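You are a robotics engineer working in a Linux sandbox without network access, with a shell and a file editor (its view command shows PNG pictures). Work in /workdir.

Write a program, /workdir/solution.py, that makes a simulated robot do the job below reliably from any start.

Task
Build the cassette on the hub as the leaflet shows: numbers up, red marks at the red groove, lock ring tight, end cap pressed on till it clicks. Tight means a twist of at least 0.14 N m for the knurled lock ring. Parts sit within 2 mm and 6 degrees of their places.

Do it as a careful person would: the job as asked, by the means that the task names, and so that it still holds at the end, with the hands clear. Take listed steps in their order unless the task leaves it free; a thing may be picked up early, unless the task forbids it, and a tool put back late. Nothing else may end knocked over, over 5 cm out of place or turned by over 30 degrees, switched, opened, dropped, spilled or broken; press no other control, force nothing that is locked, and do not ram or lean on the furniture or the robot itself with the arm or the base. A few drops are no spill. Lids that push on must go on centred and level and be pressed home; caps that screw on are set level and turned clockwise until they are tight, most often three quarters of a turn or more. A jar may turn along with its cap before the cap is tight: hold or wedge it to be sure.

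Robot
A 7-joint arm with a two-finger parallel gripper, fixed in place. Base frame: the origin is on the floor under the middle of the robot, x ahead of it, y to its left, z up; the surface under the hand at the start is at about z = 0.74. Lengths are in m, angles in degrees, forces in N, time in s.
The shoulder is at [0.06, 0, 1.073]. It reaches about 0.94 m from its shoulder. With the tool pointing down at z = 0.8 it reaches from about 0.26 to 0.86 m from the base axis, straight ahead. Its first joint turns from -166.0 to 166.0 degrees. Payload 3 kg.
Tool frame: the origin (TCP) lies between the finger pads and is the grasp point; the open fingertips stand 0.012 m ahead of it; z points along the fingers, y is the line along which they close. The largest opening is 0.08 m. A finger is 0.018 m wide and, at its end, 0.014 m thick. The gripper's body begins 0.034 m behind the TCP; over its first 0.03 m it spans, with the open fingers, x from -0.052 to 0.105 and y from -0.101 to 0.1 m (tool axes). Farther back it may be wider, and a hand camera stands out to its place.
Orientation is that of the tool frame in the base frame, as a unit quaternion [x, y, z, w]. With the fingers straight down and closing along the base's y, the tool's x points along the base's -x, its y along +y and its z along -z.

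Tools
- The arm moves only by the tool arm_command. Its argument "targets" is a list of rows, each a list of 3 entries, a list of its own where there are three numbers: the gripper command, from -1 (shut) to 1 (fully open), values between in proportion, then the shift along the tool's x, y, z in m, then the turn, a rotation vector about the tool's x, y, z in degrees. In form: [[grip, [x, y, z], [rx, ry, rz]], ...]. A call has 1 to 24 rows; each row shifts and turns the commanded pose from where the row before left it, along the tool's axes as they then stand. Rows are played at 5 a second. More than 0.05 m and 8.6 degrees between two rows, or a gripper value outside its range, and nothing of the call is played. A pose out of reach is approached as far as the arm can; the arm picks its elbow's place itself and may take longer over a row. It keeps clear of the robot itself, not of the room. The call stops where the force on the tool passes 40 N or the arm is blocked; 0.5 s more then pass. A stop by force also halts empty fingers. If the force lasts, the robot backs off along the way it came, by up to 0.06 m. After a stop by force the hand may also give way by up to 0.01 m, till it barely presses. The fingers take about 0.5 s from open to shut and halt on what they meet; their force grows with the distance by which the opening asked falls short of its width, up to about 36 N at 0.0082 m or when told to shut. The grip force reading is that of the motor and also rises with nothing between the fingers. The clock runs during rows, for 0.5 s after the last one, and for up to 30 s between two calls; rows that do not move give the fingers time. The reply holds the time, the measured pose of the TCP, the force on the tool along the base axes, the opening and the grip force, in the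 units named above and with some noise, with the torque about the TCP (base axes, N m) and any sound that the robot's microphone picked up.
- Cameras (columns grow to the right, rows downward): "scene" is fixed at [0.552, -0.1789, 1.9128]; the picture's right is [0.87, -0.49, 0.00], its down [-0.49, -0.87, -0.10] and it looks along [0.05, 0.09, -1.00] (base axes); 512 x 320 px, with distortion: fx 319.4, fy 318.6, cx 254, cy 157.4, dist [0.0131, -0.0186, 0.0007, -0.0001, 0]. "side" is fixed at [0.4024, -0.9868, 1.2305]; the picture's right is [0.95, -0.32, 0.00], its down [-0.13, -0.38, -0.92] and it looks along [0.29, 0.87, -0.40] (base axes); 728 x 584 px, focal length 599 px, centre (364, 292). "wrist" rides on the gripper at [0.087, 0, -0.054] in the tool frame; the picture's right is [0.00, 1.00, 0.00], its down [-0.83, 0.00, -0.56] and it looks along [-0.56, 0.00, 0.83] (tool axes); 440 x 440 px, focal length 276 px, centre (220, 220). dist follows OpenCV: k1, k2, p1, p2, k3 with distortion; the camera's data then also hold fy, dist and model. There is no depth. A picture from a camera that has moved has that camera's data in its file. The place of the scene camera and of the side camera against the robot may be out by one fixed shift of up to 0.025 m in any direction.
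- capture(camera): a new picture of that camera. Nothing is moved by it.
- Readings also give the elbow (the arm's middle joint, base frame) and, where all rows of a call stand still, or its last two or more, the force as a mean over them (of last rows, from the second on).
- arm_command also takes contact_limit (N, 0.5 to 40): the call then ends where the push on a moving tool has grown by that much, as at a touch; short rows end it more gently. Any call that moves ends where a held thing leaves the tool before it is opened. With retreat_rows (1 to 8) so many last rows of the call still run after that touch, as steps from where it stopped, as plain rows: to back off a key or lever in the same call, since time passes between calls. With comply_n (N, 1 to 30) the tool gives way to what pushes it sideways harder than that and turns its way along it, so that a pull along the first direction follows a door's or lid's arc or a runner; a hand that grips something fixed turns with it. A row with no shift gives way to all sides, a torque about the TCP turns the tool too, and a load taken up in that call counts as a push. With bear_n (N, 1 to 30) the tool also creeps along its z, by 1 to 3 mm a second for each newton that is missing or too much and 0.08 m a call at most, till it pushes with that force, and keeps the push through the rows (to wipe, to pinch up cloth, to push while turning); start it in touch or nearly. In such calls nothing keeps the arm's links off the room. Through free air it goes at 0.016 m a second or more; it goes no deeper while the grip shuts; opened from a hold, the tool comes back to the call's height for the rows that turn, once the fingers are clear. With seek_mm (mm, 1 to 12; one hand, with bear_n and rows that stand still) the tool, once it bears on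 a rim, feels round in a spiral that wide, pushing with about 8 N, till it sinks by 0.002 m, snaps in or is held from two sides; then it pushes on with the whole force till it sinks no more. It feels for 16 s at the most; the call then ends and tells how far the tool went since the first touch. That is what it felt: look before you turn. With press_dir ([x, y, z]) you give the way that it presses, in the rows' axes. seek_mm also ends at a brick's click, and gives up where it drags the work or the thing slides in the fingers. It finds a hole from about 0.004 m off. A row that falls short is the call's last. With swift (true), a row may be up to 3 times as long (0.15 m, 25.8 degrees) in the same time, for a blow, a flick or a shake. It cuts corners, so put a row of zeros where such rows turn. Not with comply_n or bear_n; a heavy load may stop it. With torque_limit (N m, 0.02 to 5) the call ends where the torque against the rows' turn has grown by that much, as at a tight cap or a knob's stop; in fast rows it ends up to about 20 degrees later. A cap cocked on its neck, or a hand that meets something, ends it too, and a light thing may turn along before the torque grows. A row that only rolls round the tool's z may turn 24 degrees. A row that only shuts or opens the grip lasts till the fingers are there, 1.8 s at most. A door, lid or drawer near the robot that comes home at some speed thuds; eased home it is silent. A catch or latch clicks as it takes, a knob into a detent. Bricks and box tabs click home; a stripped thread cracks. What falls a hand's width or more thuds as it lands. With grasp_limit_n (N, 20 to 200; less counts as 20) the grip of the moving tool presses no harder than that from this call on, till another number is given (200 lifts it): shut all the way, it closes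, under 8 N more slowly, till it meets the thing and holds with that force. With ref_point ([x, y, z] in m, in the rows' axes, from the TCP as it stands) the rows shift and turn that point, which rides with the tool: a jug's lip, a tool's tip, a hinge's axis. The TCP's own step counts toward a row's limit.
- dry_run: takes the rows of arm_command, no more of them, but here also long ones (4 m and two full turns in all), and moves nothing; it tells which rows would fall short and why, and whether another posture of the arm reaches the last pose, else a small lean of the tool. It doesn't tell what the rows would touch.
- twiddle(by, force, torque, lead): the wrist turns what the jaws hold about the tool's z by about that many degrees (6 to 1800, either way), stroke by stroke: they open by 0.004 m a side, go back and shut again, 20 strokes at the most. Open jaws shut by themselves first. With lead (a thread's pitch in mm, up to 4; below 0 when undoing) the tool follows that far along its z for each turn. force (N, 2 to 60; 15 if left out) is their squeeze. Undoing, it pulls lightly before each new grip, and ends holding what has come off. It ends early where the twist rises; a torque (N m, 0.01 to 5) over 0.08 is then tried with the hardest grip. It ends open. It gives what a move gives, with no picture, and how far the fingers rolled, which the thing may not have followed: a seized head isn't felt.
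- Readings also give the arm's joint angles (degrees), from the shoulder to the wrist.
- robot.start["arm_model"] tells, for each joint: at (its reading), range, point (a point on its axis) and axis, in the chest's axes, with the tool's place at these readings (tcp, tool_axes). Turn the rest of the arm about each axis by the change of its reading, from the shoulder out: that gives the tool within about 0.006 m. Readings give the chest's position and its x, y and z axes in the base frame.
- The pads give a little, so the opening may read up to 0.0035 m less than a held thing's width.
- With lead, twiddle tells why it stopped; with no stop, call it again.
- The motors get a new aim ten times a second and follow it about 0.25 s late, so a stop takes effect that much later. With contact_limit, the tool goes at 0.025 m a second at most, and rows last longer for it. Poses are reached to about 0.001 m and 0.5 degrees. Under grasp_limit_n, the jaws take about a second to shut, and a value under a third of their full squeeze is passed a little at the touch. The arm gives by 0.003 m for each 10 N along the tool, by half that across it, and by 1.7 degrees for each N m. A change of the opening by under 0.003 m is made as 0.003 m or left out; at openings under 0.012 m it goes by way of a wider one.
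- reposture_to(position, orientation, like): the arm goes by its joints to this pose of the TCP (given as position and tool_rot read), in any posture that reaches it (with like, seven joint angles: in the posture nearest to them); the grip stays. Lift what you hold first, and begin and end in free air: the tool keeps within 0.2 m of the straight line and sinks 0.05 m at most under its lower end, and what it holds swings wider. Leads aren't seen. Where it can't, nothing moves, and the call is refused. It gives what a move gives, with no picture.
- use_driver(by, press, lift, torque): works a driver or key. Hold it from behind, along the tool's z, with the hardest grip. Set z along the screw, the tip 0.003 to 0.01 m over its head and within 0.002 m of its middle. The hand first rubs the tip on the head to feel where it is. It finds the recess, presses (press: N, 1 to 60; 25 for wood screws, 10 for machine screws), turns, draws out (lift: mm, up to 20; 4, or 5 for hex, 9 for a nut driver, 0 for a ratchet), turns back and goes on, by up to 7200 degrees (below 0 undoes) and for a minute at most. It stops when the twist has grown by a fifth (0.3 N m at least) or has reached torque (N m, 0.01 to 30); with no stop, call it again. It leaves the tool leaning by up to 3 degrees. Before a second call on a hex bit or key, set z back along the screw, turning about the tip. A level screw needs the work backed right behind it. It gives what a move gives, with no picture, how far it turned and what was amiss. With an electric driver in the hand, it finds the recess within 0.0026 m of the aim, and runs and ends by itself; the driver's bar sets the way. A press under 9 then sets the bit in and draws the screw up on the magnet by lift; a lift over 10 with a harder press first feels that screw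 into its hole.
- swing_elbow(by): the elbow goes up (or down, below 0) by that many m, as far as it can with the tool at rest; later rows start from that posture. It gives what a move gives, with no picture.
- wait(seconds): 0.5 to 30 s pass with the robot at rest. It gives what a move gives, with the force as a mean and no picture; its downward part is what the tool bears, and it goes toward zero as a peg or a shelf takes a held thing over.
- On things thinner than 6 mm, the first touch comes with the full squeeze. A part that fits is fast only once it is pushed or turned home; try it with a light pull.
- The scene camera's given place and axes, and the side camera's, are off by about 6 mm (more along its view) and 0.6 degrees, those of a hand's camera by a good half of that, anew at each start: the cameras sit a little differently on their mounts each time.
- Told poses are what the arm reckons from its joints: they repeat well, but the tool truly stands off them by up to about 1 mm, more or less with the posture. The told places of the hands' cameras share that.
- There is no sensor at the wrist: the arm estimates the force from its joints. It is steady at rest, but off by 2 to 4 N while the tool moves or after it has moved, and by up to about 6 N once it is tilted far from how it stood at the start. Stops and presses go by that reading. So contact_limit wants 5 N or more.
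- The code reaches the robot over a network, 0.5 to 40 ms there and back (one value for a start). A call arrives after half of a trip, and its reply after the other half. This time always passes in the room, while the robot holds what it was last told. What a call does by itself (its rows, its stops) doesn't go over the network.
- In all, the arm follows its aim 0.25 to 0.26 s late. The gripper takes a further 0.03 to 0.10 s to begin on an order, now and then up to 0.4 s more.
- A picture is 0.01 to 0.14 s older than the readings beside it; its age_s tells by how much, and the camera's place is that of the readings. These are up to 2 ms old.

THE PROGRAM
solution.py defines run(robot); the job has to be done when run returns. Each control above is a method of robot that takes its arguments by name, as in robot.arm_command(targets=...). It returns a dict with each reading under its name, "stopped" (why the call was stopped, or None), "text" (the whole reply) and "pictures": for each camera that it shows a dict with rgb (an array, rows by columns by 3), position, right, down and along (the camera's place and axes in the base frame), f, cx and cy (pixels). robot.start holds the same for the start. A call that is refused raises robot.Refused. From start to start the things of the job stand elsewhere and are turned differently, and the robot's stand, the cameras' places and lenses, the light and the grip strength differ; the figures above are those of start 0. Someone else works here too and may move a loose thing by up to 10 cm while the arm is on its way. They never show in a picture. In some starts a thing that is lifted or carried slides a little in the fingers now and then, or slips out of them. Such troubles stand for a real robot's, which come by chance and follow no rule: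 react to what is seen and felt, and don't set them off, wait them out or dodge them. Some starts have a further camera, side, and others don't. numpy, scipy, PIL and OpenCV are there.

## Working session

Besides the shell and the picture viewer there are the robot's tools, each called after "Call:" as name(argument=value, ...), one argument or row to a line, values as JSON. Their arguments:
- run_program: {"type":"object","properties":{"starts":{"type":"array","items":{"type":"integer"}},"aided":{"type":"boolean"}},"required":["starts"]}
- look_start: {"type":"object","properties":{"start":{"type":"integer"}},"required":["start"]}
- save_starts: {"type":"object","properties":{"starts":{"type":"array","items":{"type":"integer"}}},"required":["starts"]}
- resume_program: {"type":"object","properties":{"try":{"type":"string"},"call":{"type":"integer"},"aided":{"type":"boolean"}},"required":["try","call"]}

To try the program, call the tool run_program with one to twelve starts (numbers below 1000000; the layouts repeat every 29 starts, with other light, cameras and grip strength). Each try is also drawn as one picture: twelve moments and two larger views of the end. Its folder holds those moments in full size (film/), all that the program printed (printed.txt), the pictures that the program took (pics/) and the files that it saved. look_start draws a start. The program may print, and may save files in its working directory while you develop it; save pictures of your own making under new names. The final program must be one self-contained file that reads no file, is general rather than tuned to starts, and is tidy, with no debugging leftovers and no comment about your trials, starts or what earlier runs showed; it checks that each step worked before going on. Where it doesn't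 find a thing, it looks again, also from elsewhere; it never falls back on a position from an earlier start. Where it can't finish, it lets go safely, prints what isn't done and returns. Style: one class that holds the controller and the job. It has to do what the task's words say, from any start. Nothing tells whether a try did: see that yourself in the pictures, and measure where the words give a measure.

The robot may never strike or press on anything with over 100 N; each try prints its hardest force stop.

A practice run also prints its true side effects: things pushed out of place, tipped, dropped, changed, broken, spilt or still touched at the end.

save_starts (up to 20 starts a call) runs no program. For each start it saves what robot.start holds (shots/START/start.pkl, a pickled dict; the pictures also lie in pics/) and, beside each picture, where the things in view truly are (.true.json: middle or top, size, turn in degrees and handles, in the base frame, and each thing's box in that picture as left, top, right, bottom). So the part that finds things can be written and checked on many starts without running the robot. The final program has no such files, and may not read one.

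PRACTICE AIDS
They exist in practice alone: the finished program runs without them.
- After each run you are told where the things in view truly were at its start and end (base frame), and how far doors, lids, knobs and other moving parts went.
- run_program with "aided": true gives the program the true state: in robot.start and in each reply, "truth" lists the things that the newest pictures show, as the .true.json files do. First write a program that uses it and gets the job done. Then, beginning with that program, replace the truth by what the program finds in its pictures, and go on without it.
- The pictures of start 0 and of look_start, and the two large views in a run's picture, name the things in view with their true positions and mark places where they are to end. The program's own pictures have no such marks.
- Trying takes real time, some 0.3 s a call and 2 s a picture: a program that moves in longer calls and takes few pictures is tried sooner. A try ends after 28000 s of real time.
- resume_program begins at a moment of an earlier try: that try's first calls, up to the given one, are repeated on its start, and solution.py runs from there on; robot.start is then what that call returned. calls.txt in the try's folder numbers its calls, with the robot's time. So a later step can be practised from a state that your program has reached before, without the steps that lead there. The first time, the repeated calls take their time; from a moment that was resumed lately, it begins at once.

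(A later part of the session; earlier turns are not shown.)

View /workdir/tmp/sv.png

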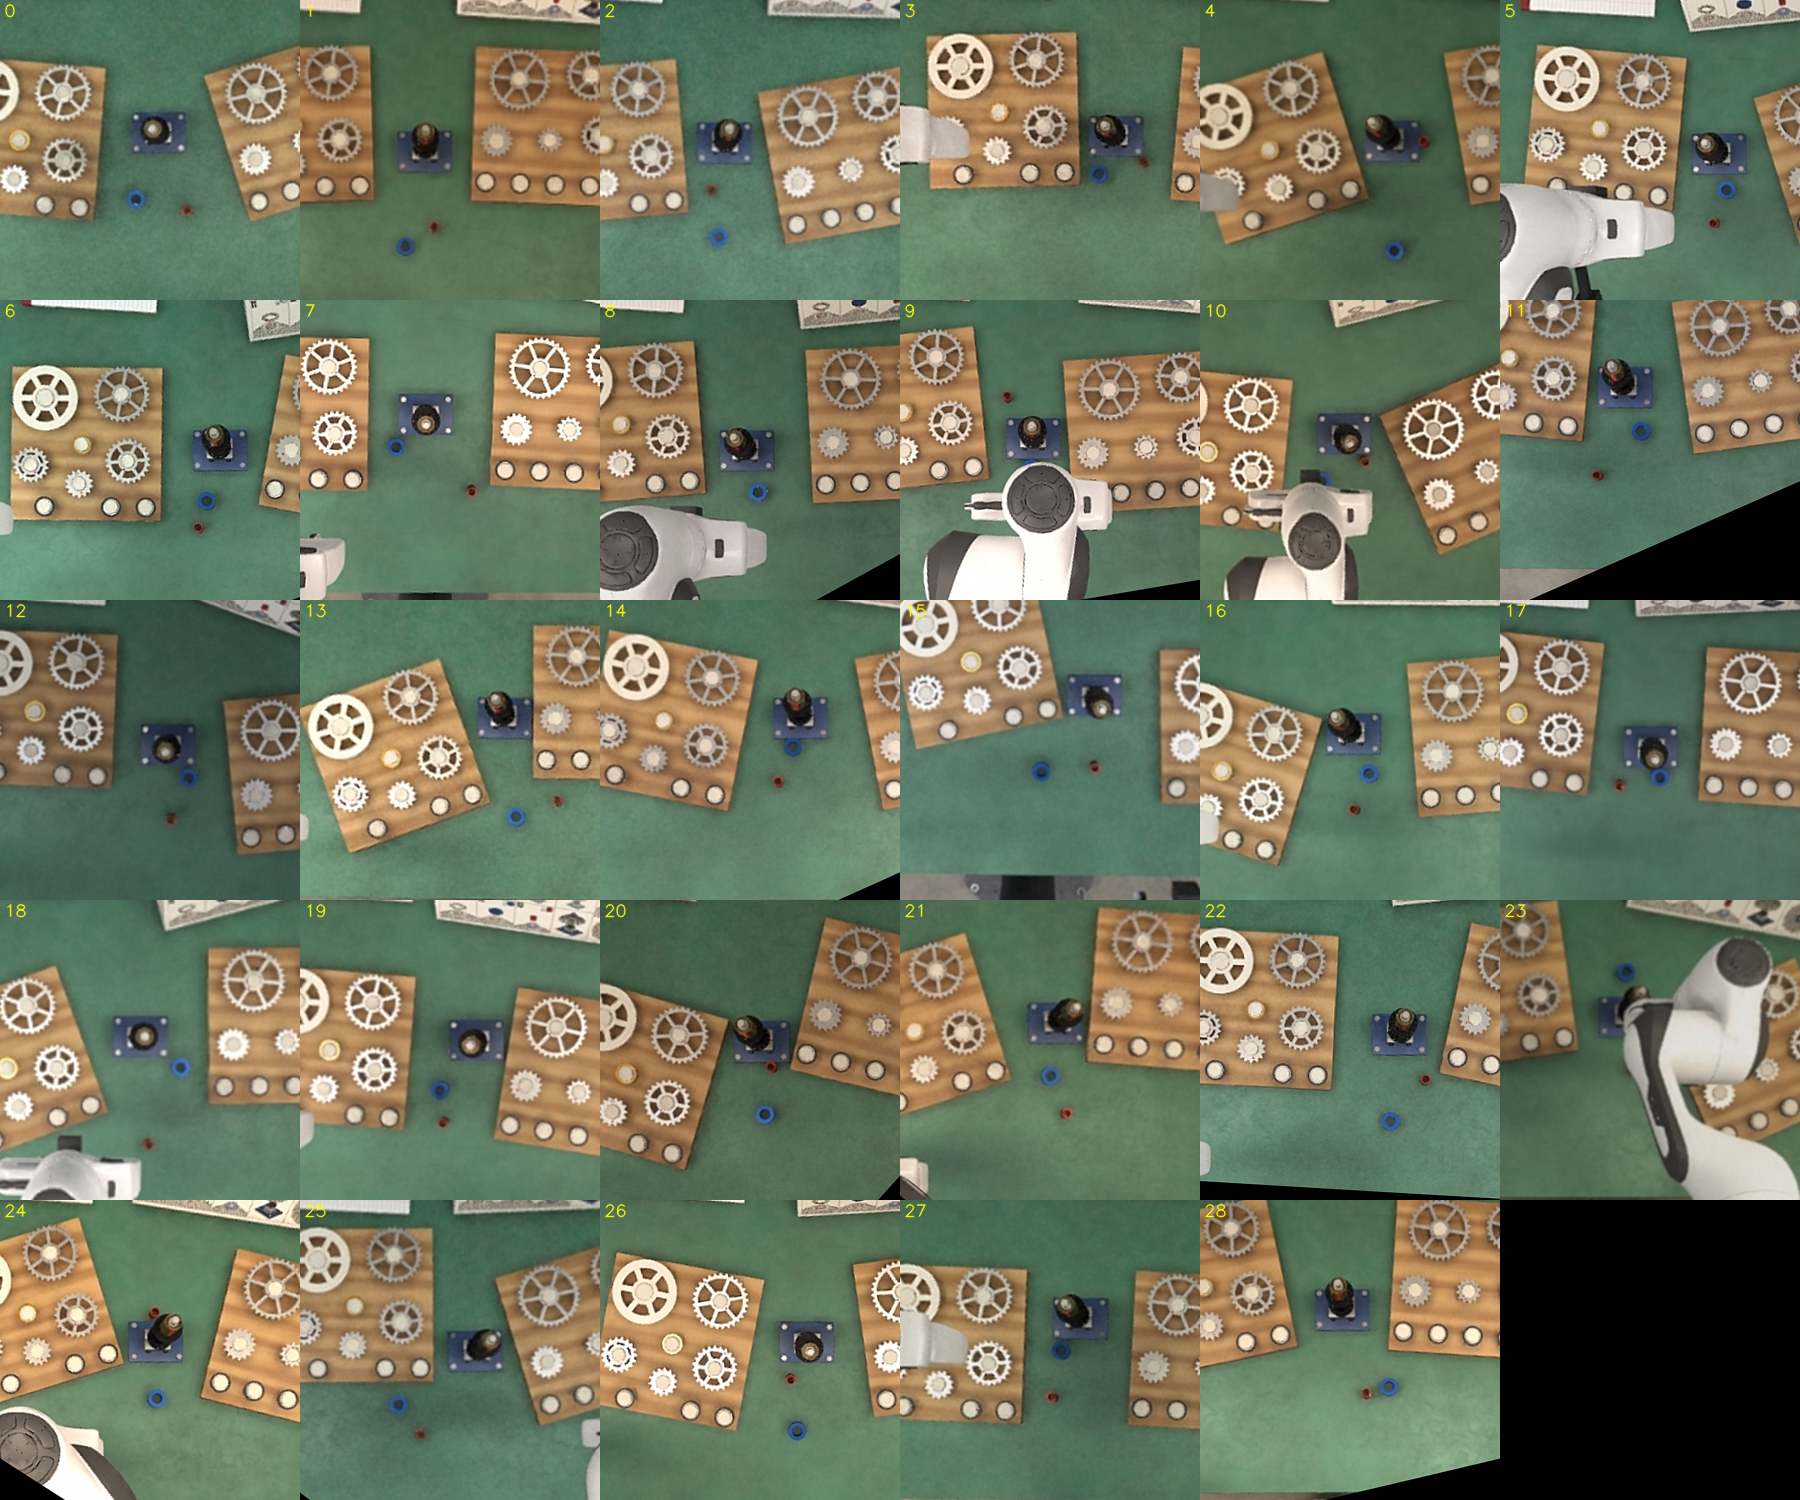

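```bash
cd /workdir && ls && cat base4.py
```

```text
an1.py
an2.py
an3.py
an4.py
ba0.py
ba1.py
ba2.py
base.py
base2.py
base3.py
base4.py
cal0.npy
cal0_0.npy
cal0_1.npy
ev1.py
fit0.py
hub0.py
hub1.py
ik1.py
pics
runs
shots
solution.py
start0
sv.py
tmp
util.py
import numpy as np, pickle, cv2
from scipy.optimize import least_squares
from scipy.spatial.transform import Rotation as Rot
MOUNT_P=np.array([0.0866,0,-0.0542]); MOUNT_R=np.array([[0,1,0],[-0.8268,0,-0.5624],[-0.5624,0,0.8268]]).T
class View:
    def __init__(s,c,pose=None):
        s.rgb=c['rgb']; M=np.array([c['right'],c['down'],c['along']]).T
        u,_,v=np.linalg.svd(M); s.M0=u@v; s.p0=np.array(c['position']); s.f=c['f']; s.c=np.array([c['cx'],c['cy']])
        if pose is not None: s.p1=np.array(pose['position'])+s.M0@MOUNT_R.T@MOUNT_P
        s.img=cv2.GaussianBlur(np.sqrt(s.rgb.astype(np.float32)),(0,0),0.7)
        s.cal(np.zeros(6))
    def cal(s,x,mix=0):
        p0=s.p0 if mix==0 else s.p0+mix*(s.p1-s.p0)
        s.p=p0+s.M0@x[:3]; s.M=s.M0@Rot.from_rotvec(x[3:6]).as_matrix(); return s
    def proj(s,P):
        q=(P-s.p)@s.M; return q[...,:2]/q[...,2:]*s.f+s.c
    def sample(s,uv):
        sh=uv.shape[:-1]; uv=uv.reshape(-1,sh[-1],2).astype(np.float32)
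        return cv2.remap(s.img,uv[...,0],uv[...,1],cv2.INTER_CUBIC,borderMode=cv2.BORDER_REPLICATE).reshape(*sh,3)
    def edges(s,P,T,w):
        uv=s.proj(P); t=s.proj(P+T*1e-4)-uv; t/=np.linalg.norm(t,axis=1,keepdims=True)+1e-12; n=np.stack([t[:,1],-t[:,0]],1)
        d=np.arange(-w-1,w+1.01,0.5)
        pr=s.sample(uv[:,None]+n[:,None]*d[None,:,None])
        g=np.linalg.norm(pr[:,2:]-pr[:,:-2],axis=2); d=d[1:-1]
        pk=(g[:,1:-1]>=g[:,2:])&(g[:,1:-1]>g[:,:-2])
        sc=g[:,1:-1]*pk*np.exp(-0.5*(d[1:-1]/w)**2); k=sc.argmax(1)+1; i=np.arange(len(k))
        a,b,c=g[i,k-1],g[i,k],g[i,k+1]
        off=d[k]+0.25*(a-c)/np.minimum(a-2*b+c,-1e-6)
        ok=(sc.max(1)>0.3)&(uv.min(1)>4)&(uv.max(1)<435)&~((uv[:,1]>300)&(abs(uv[:,0]-215)>95))
        return uv+n*np.where(ok,off,0)[:,None],n,ok*np.minimum(b/1.0,1)
def circle(r,z,n=60):
    a=np.linspace(0,2*np.pi,n,endpoint=False); return np.stack([r*np.cos(a),r*np.sin(a),0*a+z],1),np.stack([-np.sin(a),np.cos(a),0*a],1)
def rz(a): c,s=np.cos(a),np.sin(a); return np.array([[c,-s,0],[s,c,0],[0,0,1]])
def sprocket(N,tip=2.1,h=5.6,w1=1.85,w2=3.35,win=9.7,hub=21.9,sp=3.8):
    pr=6.35/np.sin(np.pi/N); R=pr+tip; P=[];T=[]
    for i in range(N):
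        M=rz(np.pi/2+2*np.pi*i/N)
        p=[[R,0,0],[R-1,w1,0],[R-1,-w1,0],[R-4,w2,0],[R-4,-w2,0]]; t=[[0,1,0],[-.91,.41,0],[.91,.41,0],[-.9,.44,0],[.9,.44,0]]
        P+=list(np.array(p)@M.T);T+=list(np.array(t)@M.T)
        M=rz(np.pi/2+2*np.pi*(i+.5)/N); P.append(M@[R-h,0,0]);T.append(M@[0,1,0])
    W=pr-win
    if N>=18:
        for i in range(6):
            M=rz(np.pi*i/3)
            for r in np.linspace(23.5,W-2,int((W-22)/4)+1):
                for sg in (1,-1): P.append(M@[r,sg*sp,0]);T.append(M@[-sg,0,0])
            for r,aa in ((hub,[22,30,38]),(W,np.linspace(14,46,6))):
                for a in aa:
                    Q=M@rz(np.radians(a)); P.append(Q@[r,0,0]);T.append(Q@[0,1,0])
    return np.array(P)*1e-3,np.array(T,float)
DOWN=Rot.from_quat([0,1,0,0])
def ori(yaw=0,pitch=0,roll=0):
    return Rot.from_euler('z',yaw,degrees=True)*DOWN*Rot.from_euler('y',pitch,degrees=True)*Rot.from_euler('x',roll,degrees=True)
class B:
    def __init__(s,robot):
        s.r=robot; s.take(robot.start); s.g=1.0; s.n=0
    def take(s,rep):
        s.rep=rep; s.p=np.array(rep['position']); s.R=Rot.from_quat(rep['tool_rot']); return rep
    def rows(s,p,R,step=0.04,ang=8.0,g=None):
        g=s.g if g is None else g
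        d=np.array(p)-s.p; rv=(s.R.inv()*R).as_rotvec(degrees=True)
        n=int(max(1,np.ceil(np.linalg.norm(d)/step),np.ceil(np.linalg.norm(rv)/ang)))
        out=[];Rc=s.R
        for i in range(n):
            out.append([g,Rc.inv().apply(d/n).tolist(),(rv/n).tolist()]); Rc=Rc*Rot.from_rotvec(rv/n,degrees=True)
        return out
    def go(s,p,R,step=0.04,ang=8.0,**k):
        while True:
            rows=s.rows(p,R,step,ang)
            rep=s.take(s.r.arm_command(targets=rows[:24],**k))
            if rep['stopped']: print('STOP',rep['stopped'])
            if len(rows)<=24 or rep['stopped']: break
        s.log('go',p,R)
        return rep
    def log(s,tag,p=None,R=None):
        r=s.rep
        e='' if p is None else 'err %s %.2f'%(np.round((s.p-p)*1000,1),np.degrees((s.R.inv()*R).magnitude()))
        print(tag,'t',r['clock'],r['position'],e,'F',r['ft_force'],'T',r['ft_torque'],'op',r['opening'],r['finger_force'],r['joint angles'])
    def grip(s,w,n=4,**k):
        s.g=float(np.clip(w/0.04-1,-1,1))
        s.take(s.r.arm_command(targets=[[s.g,[0,0,0],[0,0,0]]]*n,**k)); s.log('grip')
    def cap(s,name,cam='wrist'):
        rep=s.r.capture(camera=cam)
        rep['pose']={k:s.rep[k] for k in ('position','tool_rot','opening','joint angles')}
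        pickle.dump(rep,open(f'c{s.n:03d}_{name}.pkl','wb')); s.n+=1
        return rep
    def look(s,target,yaw,pitch,dist):
        R=ori(yaw,pitch)
        cam=np.array(target)-R.apply([-0.5624,0,0.8268])*dist
        return s.go(cam-R.apply([0.087,0,-0.054]),R)
    CAL=np.array([0.00215,-0.0026,0.0008,*np.radians([-0.46,0.2,-0.1])])
    def view(s,name):
        return View(s.cap(name)['pictures']['wrist']).cal(s.CAL)
    def fk(s,q):
        m=s.model; R=np.eye(3); t=np.zeros(3); ax=[];pt=[]
        for a,p,q0,qi in zip(np.array(m['axis']),np.array(m['point']),m['at'],q):
            a=a/np.linalg.norm(a); ax.append(R@a); pt.append(R@p+t)
            Q=Rot.from_rotvec(a*np.radians(qi-q0)).as_matrix(); t=t+R@(p-Q@p); R=R@Q
        P=R@np.array(m['tcp'])+t; ax=np.array(ax)
        return P+[0,0,1.073],R@np.array(m['tool_axes']).T,np.vstack([np.cross(ax,P-np.array(pt)).T,ax.T])
    def ik(s,p,R):
        az=np.degrees(np.arctan2(p[1],p[0]-0.06)); x=R.apply([-1,0,0]); yaw=(np.degrees(np.arctan2(x[1],x[0]))-az+135)%360-135
        q=np.array([az,25,0,105,0,50,-yaw])
        for i in range(60):
            P,M,J=s.fk(q); e=np.r_[p-P,Rot.from_matrix(R.as_matrix()@M.T).as_rotvec()]
            J[:,2]=0; dq=np.degrees(J.T@np.linalg.solve(J@J.T+1e-4*np.eye(6),e)); q=q+dq*min(1,15/abs(dq).max())
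        return q,np.linalg.norm(e)
    def rep_to(s,p,R):
        q,e=s.ik(np.array(p),R)
        s.take(s.r.reposture_to(position=list(map(float,p)),orientation=R.as_quat().tolist(),like=q.tolist())); s.log('repost %s %.4f'%(q.round(),e),np.array(p),R)
    def move(s,p,R,step=0.04,**k):
        # from the commanded pose
        p=np.array(p,float)
        return s.go(p,R,step,**k)
    def fine(s,p,R,n=2):
        for i in range(n): s.go(np.array(p),R)
def fit_flat(v,model,x,free_z=False):
    P,T=model; x=np.array(x,float)
    def pts(x): M=rz(x[3]); return P@M.T+x[:3],T@M.T
    best=None
    for a in np.arange(-3,3.1,1.):
        for b in np.arange(-3,3.1,1.):
            y=x+[a*1e-3,b*1e-3,0,0]; sc=v.edges(*pts(y),1.5)[2].sum()
            if best is None or sc>best[0]: best=sc,y
    x=best[1]; z0=x[2]
    for w in (3,2,1.5):
        e=v.edges(*pts(x),w)
        x=least_squares(lambda x:np.r_[((v.proj(pts(x)[0])-e[0])*e[1]).sum(1)*e[2],(x[2]-z0)*(300 if free_z else 1e5)],x,loss='cauchy',f_scale=0.4,x_scale=[1e-3,1e-3,1e-3,0.02]).x
    print('fit',x[:3].round(4),np.degrees(x[3]).round(1),round(e[2].mean(),2))
    return x
def guard_model():
    P,T=circle(0.0705,0,48); P=list(P*1e3);T=list(T)
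    for i in range(6):
        M=rz(np.pi*i/3)
        for r in np.linspace(30,49,5):
            for sg in (1,-1): P.append(M@[r,sg*6.2,0]);T.append(M@[-sg,0,0])
        for r,aa in ((28.3,[22,30,38]),(51.3,np.linspace(14,46,6))):
            for a in aa:
                Q=M@rz(np.radians(a)); P.append(Q@[r,0,0]);T.append(Q@[0,1,0])
    return np.array(P)*1e-3,np.array(T,float)
def ring_model():
    a=circle(0.0215,0,48);b=circle(0.0178,0,48); return np.vstack([a[0],b[0]]),np.vstack([a[1],b[1]])
def model(n): return guard_model() if n=='guard' else ring_model() if n=='ring' else sprocket(n)
def fit6(v,model,R,p):
    P,T=model
    def pts(x): M=R@Rot.from_rotvec(x[3:]).as_matrix(); return P@M.T+p+x[:3],T@M.T
    x=np.zeros(6); best=None
    for a in np.radians(np.arange(-12,12.1,1.5)):
        y=np.r_[0,0,0,0,0,0]*1.; sc=v.edges(*pts(y),1.5)[2].sum()
        if best is None or sc>best[0]: best=sc,y
    for w in (5,4,3,2,1.5):
        e=v.edges(*pts(x),w)
        x=least_squares(lambda x:np.r_[((v.proj(pts(x)[0])-e[0])*e[1]).sum(1)*e[2],x[:3]*100,x[3:]*5],x,loss='cauchy',f_scale=0.4,x_scale=[1e-3]*3+[0.02]*3).x
    print('in hand shift',(x[:3]*1e3).round(2),'turn',np.degrees(R@x[3:]).round(2),round(e[2].mean(),2))
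    return R@Rot.from_rotvec(x[3:]).as_matrix(),p+x[:3]
def pick(b,n,xy,yaw,off,tyaw,pitch,w,dz):
    # off: TCP in the part's frame; tyaw: tool yaw relative to the mark
    m=model(n); yaw=np.radians(yaw); R=ori(np.degrees(yaw)+tyaw,pitch)
    p=np.r_[xy,0.766]+rz(yaw)@[*off,dz]
    b.go([p[0],p[1],0.97],b.R) ; b.go([p[0],p[1],0.97],R); b.grip(w,1); b.go(p+[0,0,0.025],R)
    x=fit_flat(b.view('hover%s'%n),m,[*xy,0.766,yaw])
    if n=='ring': x[3]=yaw
    R=ori(np.degrees(x[3])+tyaw,pitch); p=x[:3]+rz(x[3])@[*off,dz]
    b.go(p+[0,0,0.012],R); b.go(p,R,contact_limit=6)
    b.grip(0,3,grasp_limit_n=200); b.view('closed%s'%n)
    Rp=b.R.inv().as_matrix()@rz(x[3]); pp=b.R.inv().apply(x[:3]-b.p)
    b.go(p+[0,0,0.02],R,step=0.005); b.go([p[0],p[1],0.87],R,step=0.02)
    return m,Rp,pp
def inhand(b,m,Rp,pp,tag):
    v=b.view(tag); R,p=fit6(v,m,b.R.as_matrix()@Rp,b.p+b.R.apply(pp))
    return b.R.inv().as_matrix()@R,b.R.inv().apply(p-b.p)
HUB=np.array([0.6007,-0.1002,0.8895])
def place(b,m,Rp,pp,w,tag,yaw=180,depth=0.008,err=(0,0,0)):
    R=Rot.from_matrix(rz(np.radians(yaw+err[2]))@Rp.T); p=HUB-R.apply(pp)+[err[0],err[1],0]
    b.go([b.p[0],b.p[1],0.97],b.R); b.go([p[0],p[1],0.97],R,step=0.03)
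    Rp,pp=inhand(b,m,Rp,pp,'above'+tag)
    R=Rot.from_matrix(rz(np.radians(yaw+err[2]))@Rp.T); p=HUB-R.apply(pp)+[err[0],err[1],0]
    b.go(p+[0,0,0.006],R,step=0.02); b.go(p+[0,0,0.005],R); b.view('low'+tag)
    b.go(p-[0,0,depth],R,step=0.002,contact_limit=5); print('part z',(b.p+b.R.apply(pp)).round(4)); b.view('in'+tag)
    b.grip(w,3); print(b.rep['text'].split('\n')[-3:]); b.view('rel'+tag)
    b.go([p[0],p[1],0.94],R,step=0.02); b.view('after'+tag); b.cap('after'+tag,'side')
    print([(t['name'],t['centre'],t['yaw'],t['tilt'],t['foot_top_z']) for t in b.rep['truth'] if t['centre'][2]>0.8])
class C(B):
    """tracks the commanded pose"""
    def __init__(s,robot):
        B.__init__(s,robot); s.cp=s.p.copy(); s.cR=s.R; s.model=robot.start.get('arm_model')
    def path(s,poses,**k):
        rows=[];p,R=s.cp,s.cR
        for q,Q in poses:
            d=R.inv().apply(q-p).round(4); rv=(R.inv()*Q).as_rotvec(degrees=True).round(1)
            rows.append([s.g,d.tolist(),rv.tolist()]); p,R=p+R.apply(d),R*Rot.from_rotvec(rv,degrees=True)
        for i in range(0,len(rows),24):
            rep=s.take(s.r.arm_command(targets=rows[i:i+24],**k))
            if rep['stopped']:
                print('STOP',rep['stopped']); s.cp,s.cR=s.p.copy(),s.R; return rep
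        s.cp,s.cR=np.array(p),R
        if 'bear_n' in k or 'comply_n' in k: s.cp,s.cR=s.p.copy(),s.R
        return rep
    def line(s,p,R,step=0.04,ang=8.0,p0=None,R0=None):
        p0=s.cp if p0 is None else p0; R0=s.cR if R0 is None else R0
        d=np.array(p)-p0; rv=(R0.inv()*R).as_rotvec()
        n=int(max(1,np.ceil(np.linalg.norm(d)/step),np.ceil(np.degrees(np.linalg.norm(rv))/ang)))
        return [(p0+d*i/n,R0*Rot.from_rotvec(rv*i/n)) for i in range(1,n+1)]
    def go(s,p,R,step=0.04,ang=8.0,quiet=False,**k):
        rep=s.path(s.line(p,R,step,ang),**k)
        if not quiet: s.log('go',np.array(p),R)
        return rep
    def rep_to(s,p,R):
        B.rep_to(s,p,R); s.cp,s.cR=np.array(p,float),R
    def err(s):
        return np.r_[(s.p-s.cp)*1e3,(s.R*s.cR.inv()).as_rotvec(degrees=True)].round(2)
def tool_of(v):
    # tool pose that belongs to the told camera pose
    R=v.M0@MOUNT_R.T; return v.p0-R@MOUNT_P,Rot.from_matrix(R)
def pinch(b,n,xy,mark,k,r,tilt=30,d=0.0035,w=0.013):
    m=model(n); t=np.radians(tilt)
    def pose(x):
        a=x[3]+np.radians(60*k); R=ori(np.degrees(a),tilt)
        return x[:3]+rz(a)@[r,0,-d]-R.apply([-0.009,0,0.012]),R
    x=np.r_[xy,0.766,np.radians(mark)]; p,R=pose(x)
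    b.go([b.cp[0],b.cp[1],0.97],b.cR); b.rep_to(np.r_[p[:2],0.95],R); b.grip(w,1); b.go(p+[0,0,0.02],R)
    x=fit_flat(b.view('hover%s'%n),m,x,True); p,R=pose(x)
    b.go(p+[0,0,0.007],R); b.go(p,R,step=0.002,contact_limit=5); b.view('down%s'%n)
    b.grip(0,3); v=b.view('closed%s'%n); tp,tR=tool_of(v)
    Rp=tR.inv().as_matrix()@rz(x[3]); pp=tR.inv().apply(x[:3]-tp)
    b.go(p+[0,0,0.008],R,step=0.002); b.go([p[0],p[1],0.97],R,step=0.02)
    return m,Rp,pp
def inhand(b,m,Rp,pp,tag):
    v=b.view(tag); tp,tR=tool_of(v); R,p=fit6(v,m,tR.as_matrix()@Rp,tp+tR.apply(pp))
    return tR.inv().as_matrix()@R,tR.inv().apply(p-tp)
HD=np.array([14.65,16.15,9.05,2.2,6.05,14.8,7.3,13.1])
def hub_pts(v,c,part=None,n=48,bore=0.0155):
    ri,ro,rs,zs,rt,zt,ra,zc=HD*1e-3
    P=[];T=[];K=[]
    az=np.arctan2(v.p[1]-c[1],v.p[0]-c[0])
    for k,(r,z,m) in enumerate([(ri,0,n),(ro,0,n),(rs,zs,n*2//3),(rt,zt,n//2),(ra,zc,n//2)]):
        p,t=circle(r,z,m); P.append(p@rz(az).T);T.append(t@rz(az).T);K+=[k]*m
    D=np.hypot(*(v.p-c)[:2])
    if D>0.02:
        for sg in (1,-1):
            a=az+sg*np.arccos(0.007/D)
            for z in np.linspace(0.005,0.0125,5): P.append([[ra*np.cos(a),ra*np.sin(a),z]]);T.append([[0,0,1.]]);K.append(5)
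    P=np.vstack(P);T=np.vstack(T);K=np.array(K); E=v.p-c
    vis=np.ones(len(P),bool)
    for r,z in [(0.009,0.0025)]+[(0.007,z) for z in np.linspace(0.0026,0.0145,8)]:
        q=P+(E-P)*((z-P[:,2])/(E[2]-P[:,2]))[:,None]
        vis&=~((P[:,2]<z-5e-4)&(np.hypot(q[:,0],q[:,1])<r+7e-4)&(K<3))
    q=P+(E-P)*((0.0148-P[:,2])/(E[2]-P[:,2]))[:,None]; vis&=~((K==4)&(np.hypot(q[:,0],q[:,1])<0.0067))
    if part is not None:
        for z in (part[2]-c[2],part[2]-c[2]-0.002):
            q=P+(E-P)*((z-P[:,2])/(E[2]-P[:,2]))[:,None]+c-part
            vis&=~((P[:,2]<z+1e-3)&(np.hypot(q[:,0],q[:,1])>bore))
    return P[vis],T[vis]
def fit_hub(v,c,part=None,bore=0.0155):
    P,T=hub_pts(v,c,part,bore=bore)
    _,a,b=max((v.edges(P+c+[a*3e-4,b*3e-4,0],T,1.)[2].sum(),a,b) for a in range(-6,7) for b in range(-6,7))
    x=c+[a*3e-4,b*3e-4,0]
    for w in (1.5,1,1):
        P,T=hub_pts(v,x,part,bore=bore); e=v.edges(P+x,T,w)
        x=least_squares(lambda x:np.r_[((v.proj(P+x)-e[0])*e[1]).sum(1)*e[2],(x[2]-c[2])*2000],x,loss='cauchy',f_scale=0.3,x_scale=1e-3).x
    return x,e[2].mean()
import builtins
VERB=[False]
def quiet_log(s,tag,p=None,R=None): pass
B.log=quiet_log
def yaw_of(R): return np.degrees(np.arctan2(R[1,0],R[0,0]))
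def tilt_of(R): return np.degrees(R[:2,2]).round(1)
def measure(b,m,Rp,pp,tag,bore=0.0155):
    v=b.view(tag); tp,tR=tool_of(v)
    R,p=fit6q(v,m,tR.as_matrix()@Rp,tp+tR.apply(pp))
    c,q=fit_hub(v,HUB,p,bore)
    print(' ',tag,'off',((p-c)*1e3).round(2),'yaw %.1f'%(yaw_of(R)%360),'tilt',tilt_of(R),'hub',((c-HUB)*1e3).round(1)[:2],'q %.2f'%q,'F',b.rep['ft_force'],'op',b.rep['opening'])
    return R,p,c,tR.inv().as_matrix()@R,tR.inv().apply(p-tp)
def fit6q(v,model,R,p):
    P,T=model
    def pts(x): M=R@Rot.from_rotvec(x[3:]).as_matrix(); return P@M.T+p+x[:3],T@M.T
    x=np.zeros(6)
    for w in (5,4,3,2,1.5):
        e=v.edges(*pts(x),w)
        x=least_squares(lambda x:np.r_[((v.proj(pts(x)[0])-e[0])*e[1]).sum(1)*e[2],x[:3]*100,x[3:]*5],x,loss='cauchy',f_scale=0.4,x_scale=[1e-3]*3+[0.02]*3).x
    return R@Rot.from_rotvec(x[3:]).as_matrix(),p+x[:3]
def seat(b,m,Rp,pp,yaw,w,tag,tol=0.00025,depth=0.0025,bore=0.0155):
    Rw=rz(np.radians(yaw)); R=Rot.from_matrix(Rw@Rp.T); p=HUB-R.apply(pp)
    b.rep_to(np.r_[p[:2],0.96],R)
    Rp,pp=inhand(b,m,Rp,pp,'above'+tag); R=Rot.from_matrix(Rw@Rp.T); p=HUB-R.apply(pp)
    b.go(p+[0,0,0.022],R,step=0.02); b.go(p+[0,0,0.0035],R,step=0.005)
    for i in range(8):
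        M,q,c,Rp,pp=measure(b,m,Rp,pp,'low'+tag,bore)
        dR=Rot.from_matrix(Rw@M.T); off=q-c
        if np.hypot(*off[:2])>tol or np.degrees(dR.magnitude())>1.2:
            if np.degrees(dR.magnitude())<0.6: dR=Rot.identity()
            b.go(b.cp+(c+[0,0,0.003]-q)+(dR.apply(b.p-q)-(b.p-q)),dR*b.cR); continue
        b.go(b.cp-[0,0,off[2]+0.0005],b.cR,step=0.001)
        M,q,c,Rp2,pp2=measure(b,m,Rp,pp,'in'+tag,bore)
        if q[2]-c[2]<0.0008: break
        b.go(b.cp+[0,0,0.0035],b.cR,step=0.002)
    b.go(b.cp-[0,0,q[2]-c[2]+depth],b.cR,step=0.001); measure(b,m,Rp,pp,'deep'+tag,bore)
    b.grip(w,3); print('  sound',[l for l in b.rep['text'].split('\n') if 'ound' in l or 'hear' in l]); b.view('rel'+tag)
    b.go(b.cp+[0,0,0.03],b.cR,step=0.01); b.view('after'+tag); b.cap('after'+tag,'side')
    print('  ',[(t['name'],t['centre'],t['yaw'],t['tilt']) for t in b.rep.get('truth',[]) if t['centre'][2]>0.8][-2:])
def across(b,n,xy,mark,da,tilt,rc,d,w):
    m=model(n)
    def pose(x):
        a=x[3]+np.radians(da); R=ori(np.degrees(a),tilt)
        return x[:3]+rz(a)@[rc,0,-d]-R.apply([-0.009,0,0.012]),R
    x=np.r_[xy,0.766,np.radians(mark)]; p,R=pose(x)
    b.go([b.cp[0],b.cp[1],0.97],b.cR); b.rep_to(np.r_[p[:2],0.95],R); b.grip(w,1); b.go(p+[0,0,0.02],R)
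    y=fit_flat(b.view('hover%s'%n),m,x,True)
    if n=='ring': y[3]=x[3]
    x=y; p,R=pose(x)
    b.go(p+[0,0,d+0.004],R); b.go(p,R,step=0.002,contact_limit=5); b.view('down%s'%n)
    b.grip(0,3); print('  op',b.rep['opening']); v=b.view('closed%s'%n); tp,tR=tool_of(v)
    Rp=tR.inv().as_matrix()@rz(x[3]); pp=tR.inv().apply(x[:3]-tp)
    b.go(p+[0,0,0.008],R,step=0.002); b.go([p[0],p[1],0.97],R,step=0.02); print('  op',b.rep['opening'])
    return m,Rp,pp
SP=[(0.439,0.071),(0.446,0.146),(0.459,0.29),(0.447,-0.317),(0.469,-0.389),(0.491,-0.461),(0.513,-0.532)]
def rodr(a,t):
    K=np.array([[0,-a[2],a[1]],[a[2],0,-a[0]],[-a[1],a[0],0]]); return np.eye(3)+np.sin(t)*K+(1-np.cos(t))*K@K
def fk(s,q):
    m=s.model; R=np.eye(3); t=np.zeros(3); ax=[];pt=[]
    for a,p,q0,qi in zip(np.array(m['axis']),np.array(m['point']),m['at'],q):
        a=a/np.linalg.norm(a); ax.append(R@a); pt.append(R@p+t)
        Q=rodr(a,np.radians(qi-q0)); t=t+R@(p-Q@p); R=R@Q
    P=R@np.array(m['tcp'])+t; ax=np.array(ax)
    return P+[0,0,1.073],R@np.array(m['tool_axes']).T,np.vstack([np.cross(ax,P-np.array(pt)).T,ax.T])
B.fk=fk
def ik(s,p,R):
    M0=R.as_matrix(); lo,hi=np.array(s.model['range']).T
    az=np.degrees(np.arctan2(p[1],p[0]-0.06)); yaw=np.degrees(np.arctan2(-M0[1,0],-M0[0,0]))-az
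    best=(None,1e9)
    for q5,q6 in ((0,50),(0,-20),(70,25),(-70,25)):
        q=np.array([az,30,0,105,q5,q6,-yaw-q5*0.8])
        for i in range(40):
            P,M,J=s.fk(q); e=np.r_[p-P,Rot.from_matrix(M0@M.T).as_rotvec()]
            if np.linalg.norm(e)<2e-4: break
            J[:,2]=0; dq=np.degrees(J.T@np.linalg.solve(J@J.T+1e-4*np.eye(6),e)); q=q+dq*min(1,20/abs(dq).max())
        else: continue
        mid=(lo+hi)/2; q=(q-mid+180)%360-180+mid
        mar=np.minimum(q-lo,hi-q); mar[3]=min(mar[3],q[3]-25)
        if mar.min()<3: continue
        cost=(np.maximum(0,1-mar/30)**2).sum()+max(0,1-abs(q[5])/25)**2+0.2*(q[4]/90)**2
        if cost<best[1]: best=q,cost
    return best
B.ik=ik
def choose(b,xy,mark,das,tilt,rc,d,groove=180,free=False):
    best=(1e8,)
    for da in das:
        a=mark+da; R=ori(a,tilt); p=np.r_[xy,0.766]+rz(np.radians(a))@[rc,0,-d]-R.apply([-0.009,0,0.012])
        c=b.ik(p,R)[1]
        if not free:
            a=groove+da; R=ori(a,tilt); p=HUB+rz(np.radians(a))@[rc,0,-d]-R.apply([-0.009,0,0.012]); c+=b.ik(p,R)[1]
        if c<best[0]: best=c,da
    print('choose',best); return best[1]
def fit6q(v,model,R,p,tw=5):
    P,T=model
    def pts(x): M=R@Rot.from_rotvec(x[3:]).as_matrix(); return P@M.T+p+x[:3],T@M.T
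    x=np.zeros(6)
    for w in (5,4,3,2,1.5):
        e=v.edges(*pts(x),w)
        x=least_squares(lambda x:np.r_[((v.proj(pts(x)[0])-e[0])*e[1]).sum(1)*e[2],x[:3]*100,x[3:]*tw],x,loss='cauchy',f_scale=0.4,x_scale=[1e-3]*3+[0.02]*3).x if tw<50 else \
          np.r_[least_squares(lambda x:np.r_[((v.proj(pts(np.r_[x,0,0,0])[0])-e[0])*e[1]).sum(1)*e[2],x*100],x[:3],loss='cauchy',f_scale=0.4,x_scale=1e-3).x,0,0,0]
    return R@Rot.from_rotvec(x[3:]).as_matrix(),p+x[:3]
def measure(b,m,Rp,pp,tag,bore=0.0155,tw=5):
    v=b.view(tag); tp,tR=tool_of(v)
    R,p=fit6q(v,m,tR.as_matrix()@Rp,tp+tR.apply(pp),tw)
    c,q=fit_hub(v,HUB,p,bore)
    print(' ',tag,((p-c)*1e3).round(2),'y%.1f'%(yaw_of(R)%360),tilt_of(R),'q%.2f'%q,'F',b.rep['ft_force'],'e',((tp-b.cp)*1e3).round(1))
    return R,p,c,tR.inv().as_matrix()@R,tR.inv().apply(p-tp)
def tool_for(c,yaw,Rp,pp,ud,s,th,z):
    u=rz(np.radians(ud))[:,0]; M=rodr(np.cross([0,0,1],u),np.radians(th))@rz(np.radians(yaw))
    R=Rot.from_matrix(M@Rp.T); return c+u*s*1e-3+[0,0,z*1e-3]-R.apply(pp),R
def through(b,poses,step=0.001,ang=1.5,**k):
    out=[];p,R=b.cp,b.cR
    for q,Q in poses: out+=b.line(q,Q,step,ang,p,R); p,R=q,Q
    return b.path(out,**k)
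def finish(b,m,yaw,w,tag,side=False):
    b.grip(w,3); b.go(b.cp+[0,0,0.03],b.cR,step=0.01); b.view('after'+tag)
    if side: b.cap('after'+tag,'side')
    print('  ',[(t['name'][:12],t['centre'],t['yaw'],t['tilt']) for t in b.rep.get('truth',[]) if t['centre'][2]>0.8][-1:])
def over(b,m,Rp,pp,yaw,tag,bore,tw=5):
    p,R=tool_for(HUB,yaw,Rp,pp,0,0,0,0); b.rep_to(np.r_[p[:2],0.96],R)
    v=b.view('above'+tag); tp,tR=tool_of(v); M,q=fit6q(v,m,tR.as_matrix()@Rp,tp+tR.apply(pp),tw); Rp,pp=tR.inv().as_matrix()@M,tR.inv().apply(q-tp)
    b.go(*tool_for(HUB,yaw,Rp,pp,0,0,0,22),step=0.02); b.go(*tool_for(HUB,yaw,Rp,pp,0,0,0,6),step=0.005)
    M,q,c,Rp,pp=measure(b,m,Rp,pp,'low'+tag,bore,tw); c[2]=HUB[2]
    return c,Rp,pp
def hook(b,m,Rp,pp,yaw,ud,w,tag):
    c,Rp,pp=over(b,m,Rp,pp,yaw,tag,0.0155); T=lambda *a:tool_for(c,yaw,Rp,pp,ud,*a)
    through(b,[T(1.2,5,5),T(1.2,5,2.2)]); measure(b,m,Rp,pp,'tilt'+tag)
    through(b,[T(-0.7,5,2.0)]); measure(b,m,Rp,pp,'push'+tag)
    through(b,[T(-0.6,0,-0.7),T(-0.2,0,-2.2)]); measure(b,m,Rp,pp,'in'+tag)
    finish(b,m,yaw,w,tag)
def drop(b,m,Rp,pp,yaw,w,tag):
    c,Rp,pp=over(b,m,Rp,pp,yaw,tag,0.017,100); T=lambda *a:tool_for(c,yaw,Rp,pp,0,*a)
    through(b,[T(0,0,3),T(0,0,-2.2)],step=0.002); measure(b,m,Rp,pp,'in'+tag,0.017,100)
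    finish(b,m,yaw,w,tag)
def lower(b,m,Rp,pp,yaw,w,tag):
    c,Rp,pp=over(b,m,Rp,pp,yaw,tag,0.019); T=lambda *a:tool_for(c,yaw,Rp,pp,0,*a)
    through(b,[T(0,0,-33)],step=0.005); M,q,c,Rp,pp=measure(b,m,Rp,pp,'deep'+tag,0.019); c[2]=HUB[2]
    through(b,[T(0,0,-39)]); measure(b,m,Rp,pp,'in'+tag,0.019)
    finish(b,m,yaw,w,tag)
def spacer(b,i):
    m,Rp,pp=across(b,'ring',SP[i],0,0,30,0.0035,0.006,0.052); drop(b,m,Rp,pp,0,0.05,'sp%d'%i)
def spoked(b,n,xy,mark,r=0.0295):
    da=choose(b,xy,mark,range(0,360,60),30,r,0.0035)
    m,Rp,pp=across(b,n,xy,mark,da,30,r,0.0035,0.013); hook(b,m,Rp,pp,180,180+da,0.013,str(n))
def hook(b,m,Rp,pp,yaw,ud,w,tag,ring=False,end=-2.2):
    bore,tw=(0.017,100) if ring else (0.0155,5)
    c,Rp,pp=over(b,m,Rp,pp,yaw,tag,bore,tw); T=lambda *a:tool_for(c,yaw,Rp,pp,ud,*a)
    for i in range(3):
        through(b,[T(1.2,5,5),T(1.2,5,2.2)]); 
        if not ring: measure(b,m,Rp,pp,'tilt'+tag,bore,tw)
        through(b,[T(-0.7,5,2.0)])
        if not ring: measure(b,m,Rp,pp,'push'+tag,bore,tw)
        through(b,[T(-0.6,0,-0.7),T(-0.2,0,end)]); M,q,c2,Rp2,pp2=measure(b,m,Rp,pp,'in'+tag,bore,tw)
        if q[2]-c2[2]<end*1e-3+0.0015 and b.p[2]-b.cp[2]<0.0015: break
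        through(b,[T(0,0,6)]); M,q,c,Rp,pp=measure(b,m,Rp2,pp2,'low'+tag,bore,tw); c[2]=HUB[2]
    else: raise SystemExit
    finish(b,m,yaw,w,tag)
def spacer(b,i):
    m,Rp,pp=across(b,'ring',SP[i],0,0,30,0.003,0.0055,0.052); hook(b,m,Rp,pp,0,90,0.05,'sp%d'%i,True)
def small(b,n,xy,mark,das,rc,d,w,end=-2.2,tilt=30):
    da=choose(b,xy,mark,das,tilt,rc,d)
    m,Rp,pp=across(b,n,xy,mark,da,tilt,rc,d,w); hook(b,m,Rp,pp,180,180+da+90,w,str(n),end=end)
MODEL={'at': [27.92, -13.07, 0.92, 120.07, 0.19, 72.97, 28.8], 'range': [[-164.0, 164.0], [-99.0, 99.0], [-164.0, 164.0], [6.0, 174.0], [-164.0, 164.0], [-33.0, 179.0], [-209.0, 119.0]], 'point': [[0.06, 0.0, 0.0], [0.06, 0.0, 0.0], [-0.0031, -0.0335, 0.3078], [0.0673, 0.0053, 0.3265], [0.4102, 0.1938, 0.2931], [0.4102, 0.1938, 0.2931], [0.4874, 0.2361, 0.1861]], 'axis': [[0.0, 0.0, 1.0], [-0.4682, 0.8836, 0.0], [-0.1998, -0.1059, 0.9741], [-0.4819, 0.8762, -0.0036], [0.8384, 0.4599, -0.2925], [-0.4811, 0.8767, -0.0004], [0.0006, -0.0002, -1.0]], 'slides': [False, False, False, False, False, False, False], 'tcp': [0.4875, 0.2361, 0.0861], 'tool_axes': [[-1.0, 0.0007, -0.0006], [0.0007, 1.0, -0.0002], [0.0006, -0.0002, -1.0]]}
def hook(b,m,Rp,pp,yaw,ud,w,tag,ring=False,end=-2.2,up=0):
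    bore,tw=(0.017,100) if ring else (0.0155,5)
    c,Rp,pp=over(b,m,Rp,pp,yaw,tag,bore,tw,up); T=lambda *a:tool_for(c,yaw,Rp,pp,ud,*a)
    for i in range(3):
        through(b,[T(1.2,5,5+up),T(1.2,5,2.2+up),T(-0.7,5,2.0+up)])
        if not ring: measure(b,m,Rp,pp,'push'+tag,bore,tw)
        through(b,[T(-0.6,0,-0.7+up),T(-0.2,0,end)]); M,q,c2,Rp2,pp2=measure(b,m,Rp,pp,'in'+tag,bore,tw)
        if q[2]-c2[2]<(up+1)*1e-3 and b.p[2]-b.cp[2]<0.002: break
        through(b,[T(0,0,6+up)]); M,q,c,Rp,pp=measure(b,m,Rp2,pp2,'low'+tag,bore,tw); c[2]=HUB[2]
    else: raise SystemExit
    finish(b,m,yaw,w,tag)
def over(b,m,Rp,pp,yaw,tag,bore,tw=5,up=0):
    p,R=tool_for(HUB,yaw,Rp,pp,0,0,0,0); b.rep_to(np.r_[p[:2],0.96],R)
    v=b.view('above'+tag); tp,tR=tool_of(v); M,q=fit6q(v,m,tR.as_matrix()@Rp,tp+tR.apply(pp),tw); Rp,pp=tR.inv().as_matrix()@M,tR.inv().apply(q-tp)
    b.go(*tool_for(HUB,yaw,Rp,pp,0,0,0,22),step=0.02); b.go(*tool_for(HUB,yaw,Rp,pp,0,0,0,6+up),step=0.005)
    M,q,c,Rp,pp=measure(b,m,Rp,pp,'low'+tag,bore,tw); c[2]=HUB[2]
    return c,Rp,pp
def small(b,n,xy,mark,das,rc,d,w,end=-2.2,tilt=30,up=0):
    da=choose(b,xy,mark,das,tilt,rc,d)
    m,Rp,pp=across(b,n,xy,mark,da,tilt,rc,d,w); hook(b,m,Rp,pp,180,180+da+90,w,str(n),end=end,up=up)
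def finish(b,m,yaw,w,tag,side=False):
    b.grip(w,3); b.go(b.cp+[0,0,0.03],b.cR,step=0.01); b.view('after'+tag)
    print('  ',[(t['name'][:12],t['centre'],t['yaw'],t['tilt']) for t in sorted(b.rep.get('truth',[]),key=lambda t:t['centre'][2])][-1:])
def circles(*rs):
    a=[circle(r*1e-3,0,40) for r in rs]; return np.vstack([x[0] for x in a]),np.vstack([x[1] for x in a])
def upright(b,m,p,yaw,dz,w,tag):
    R=ori(yaw,0); p=np.array(p)
    b.go([b.cp[0],b.cp[1],0.97],b.cR); b.rep_to(np.r_[p[:2],0.95],R); b.grip(w,1); b.go(p+[0,0,0.03],R)
    v=b.view('hover'+tag); y=fit_flat(v,m,np.r_[p,0]); p=y[:3]
    b.go(p+[0,0,0.02],R); b.go(p+[0,0,dz],R,step=0.003); b.grip(0,3); v=b.view('closed'+tag); tp,tR=tool_of(v); y=fit_flat(v,m,np.r_[p,0])
    print('  op',b.rep['opening'],'in hand',tR.inv().apply(y[:3]-tp).round(4))
    b.go([p[0],p[1],0.97],R,step=0.02)
    return tR.inv().apply(y[:3]-tp)
def say(b,tag): print(tag,(b.p-HUB).round(4)*1e3,b.rep['ft_force'],b.rep['ft_torque'],b.rep['opening'],b.rep['joint angles'][6],[l for l in b.rep['text'].split('\n') if l.split(':')[0] not in b.rep or l.startswith('sound')],b.rep['stopped'])
```

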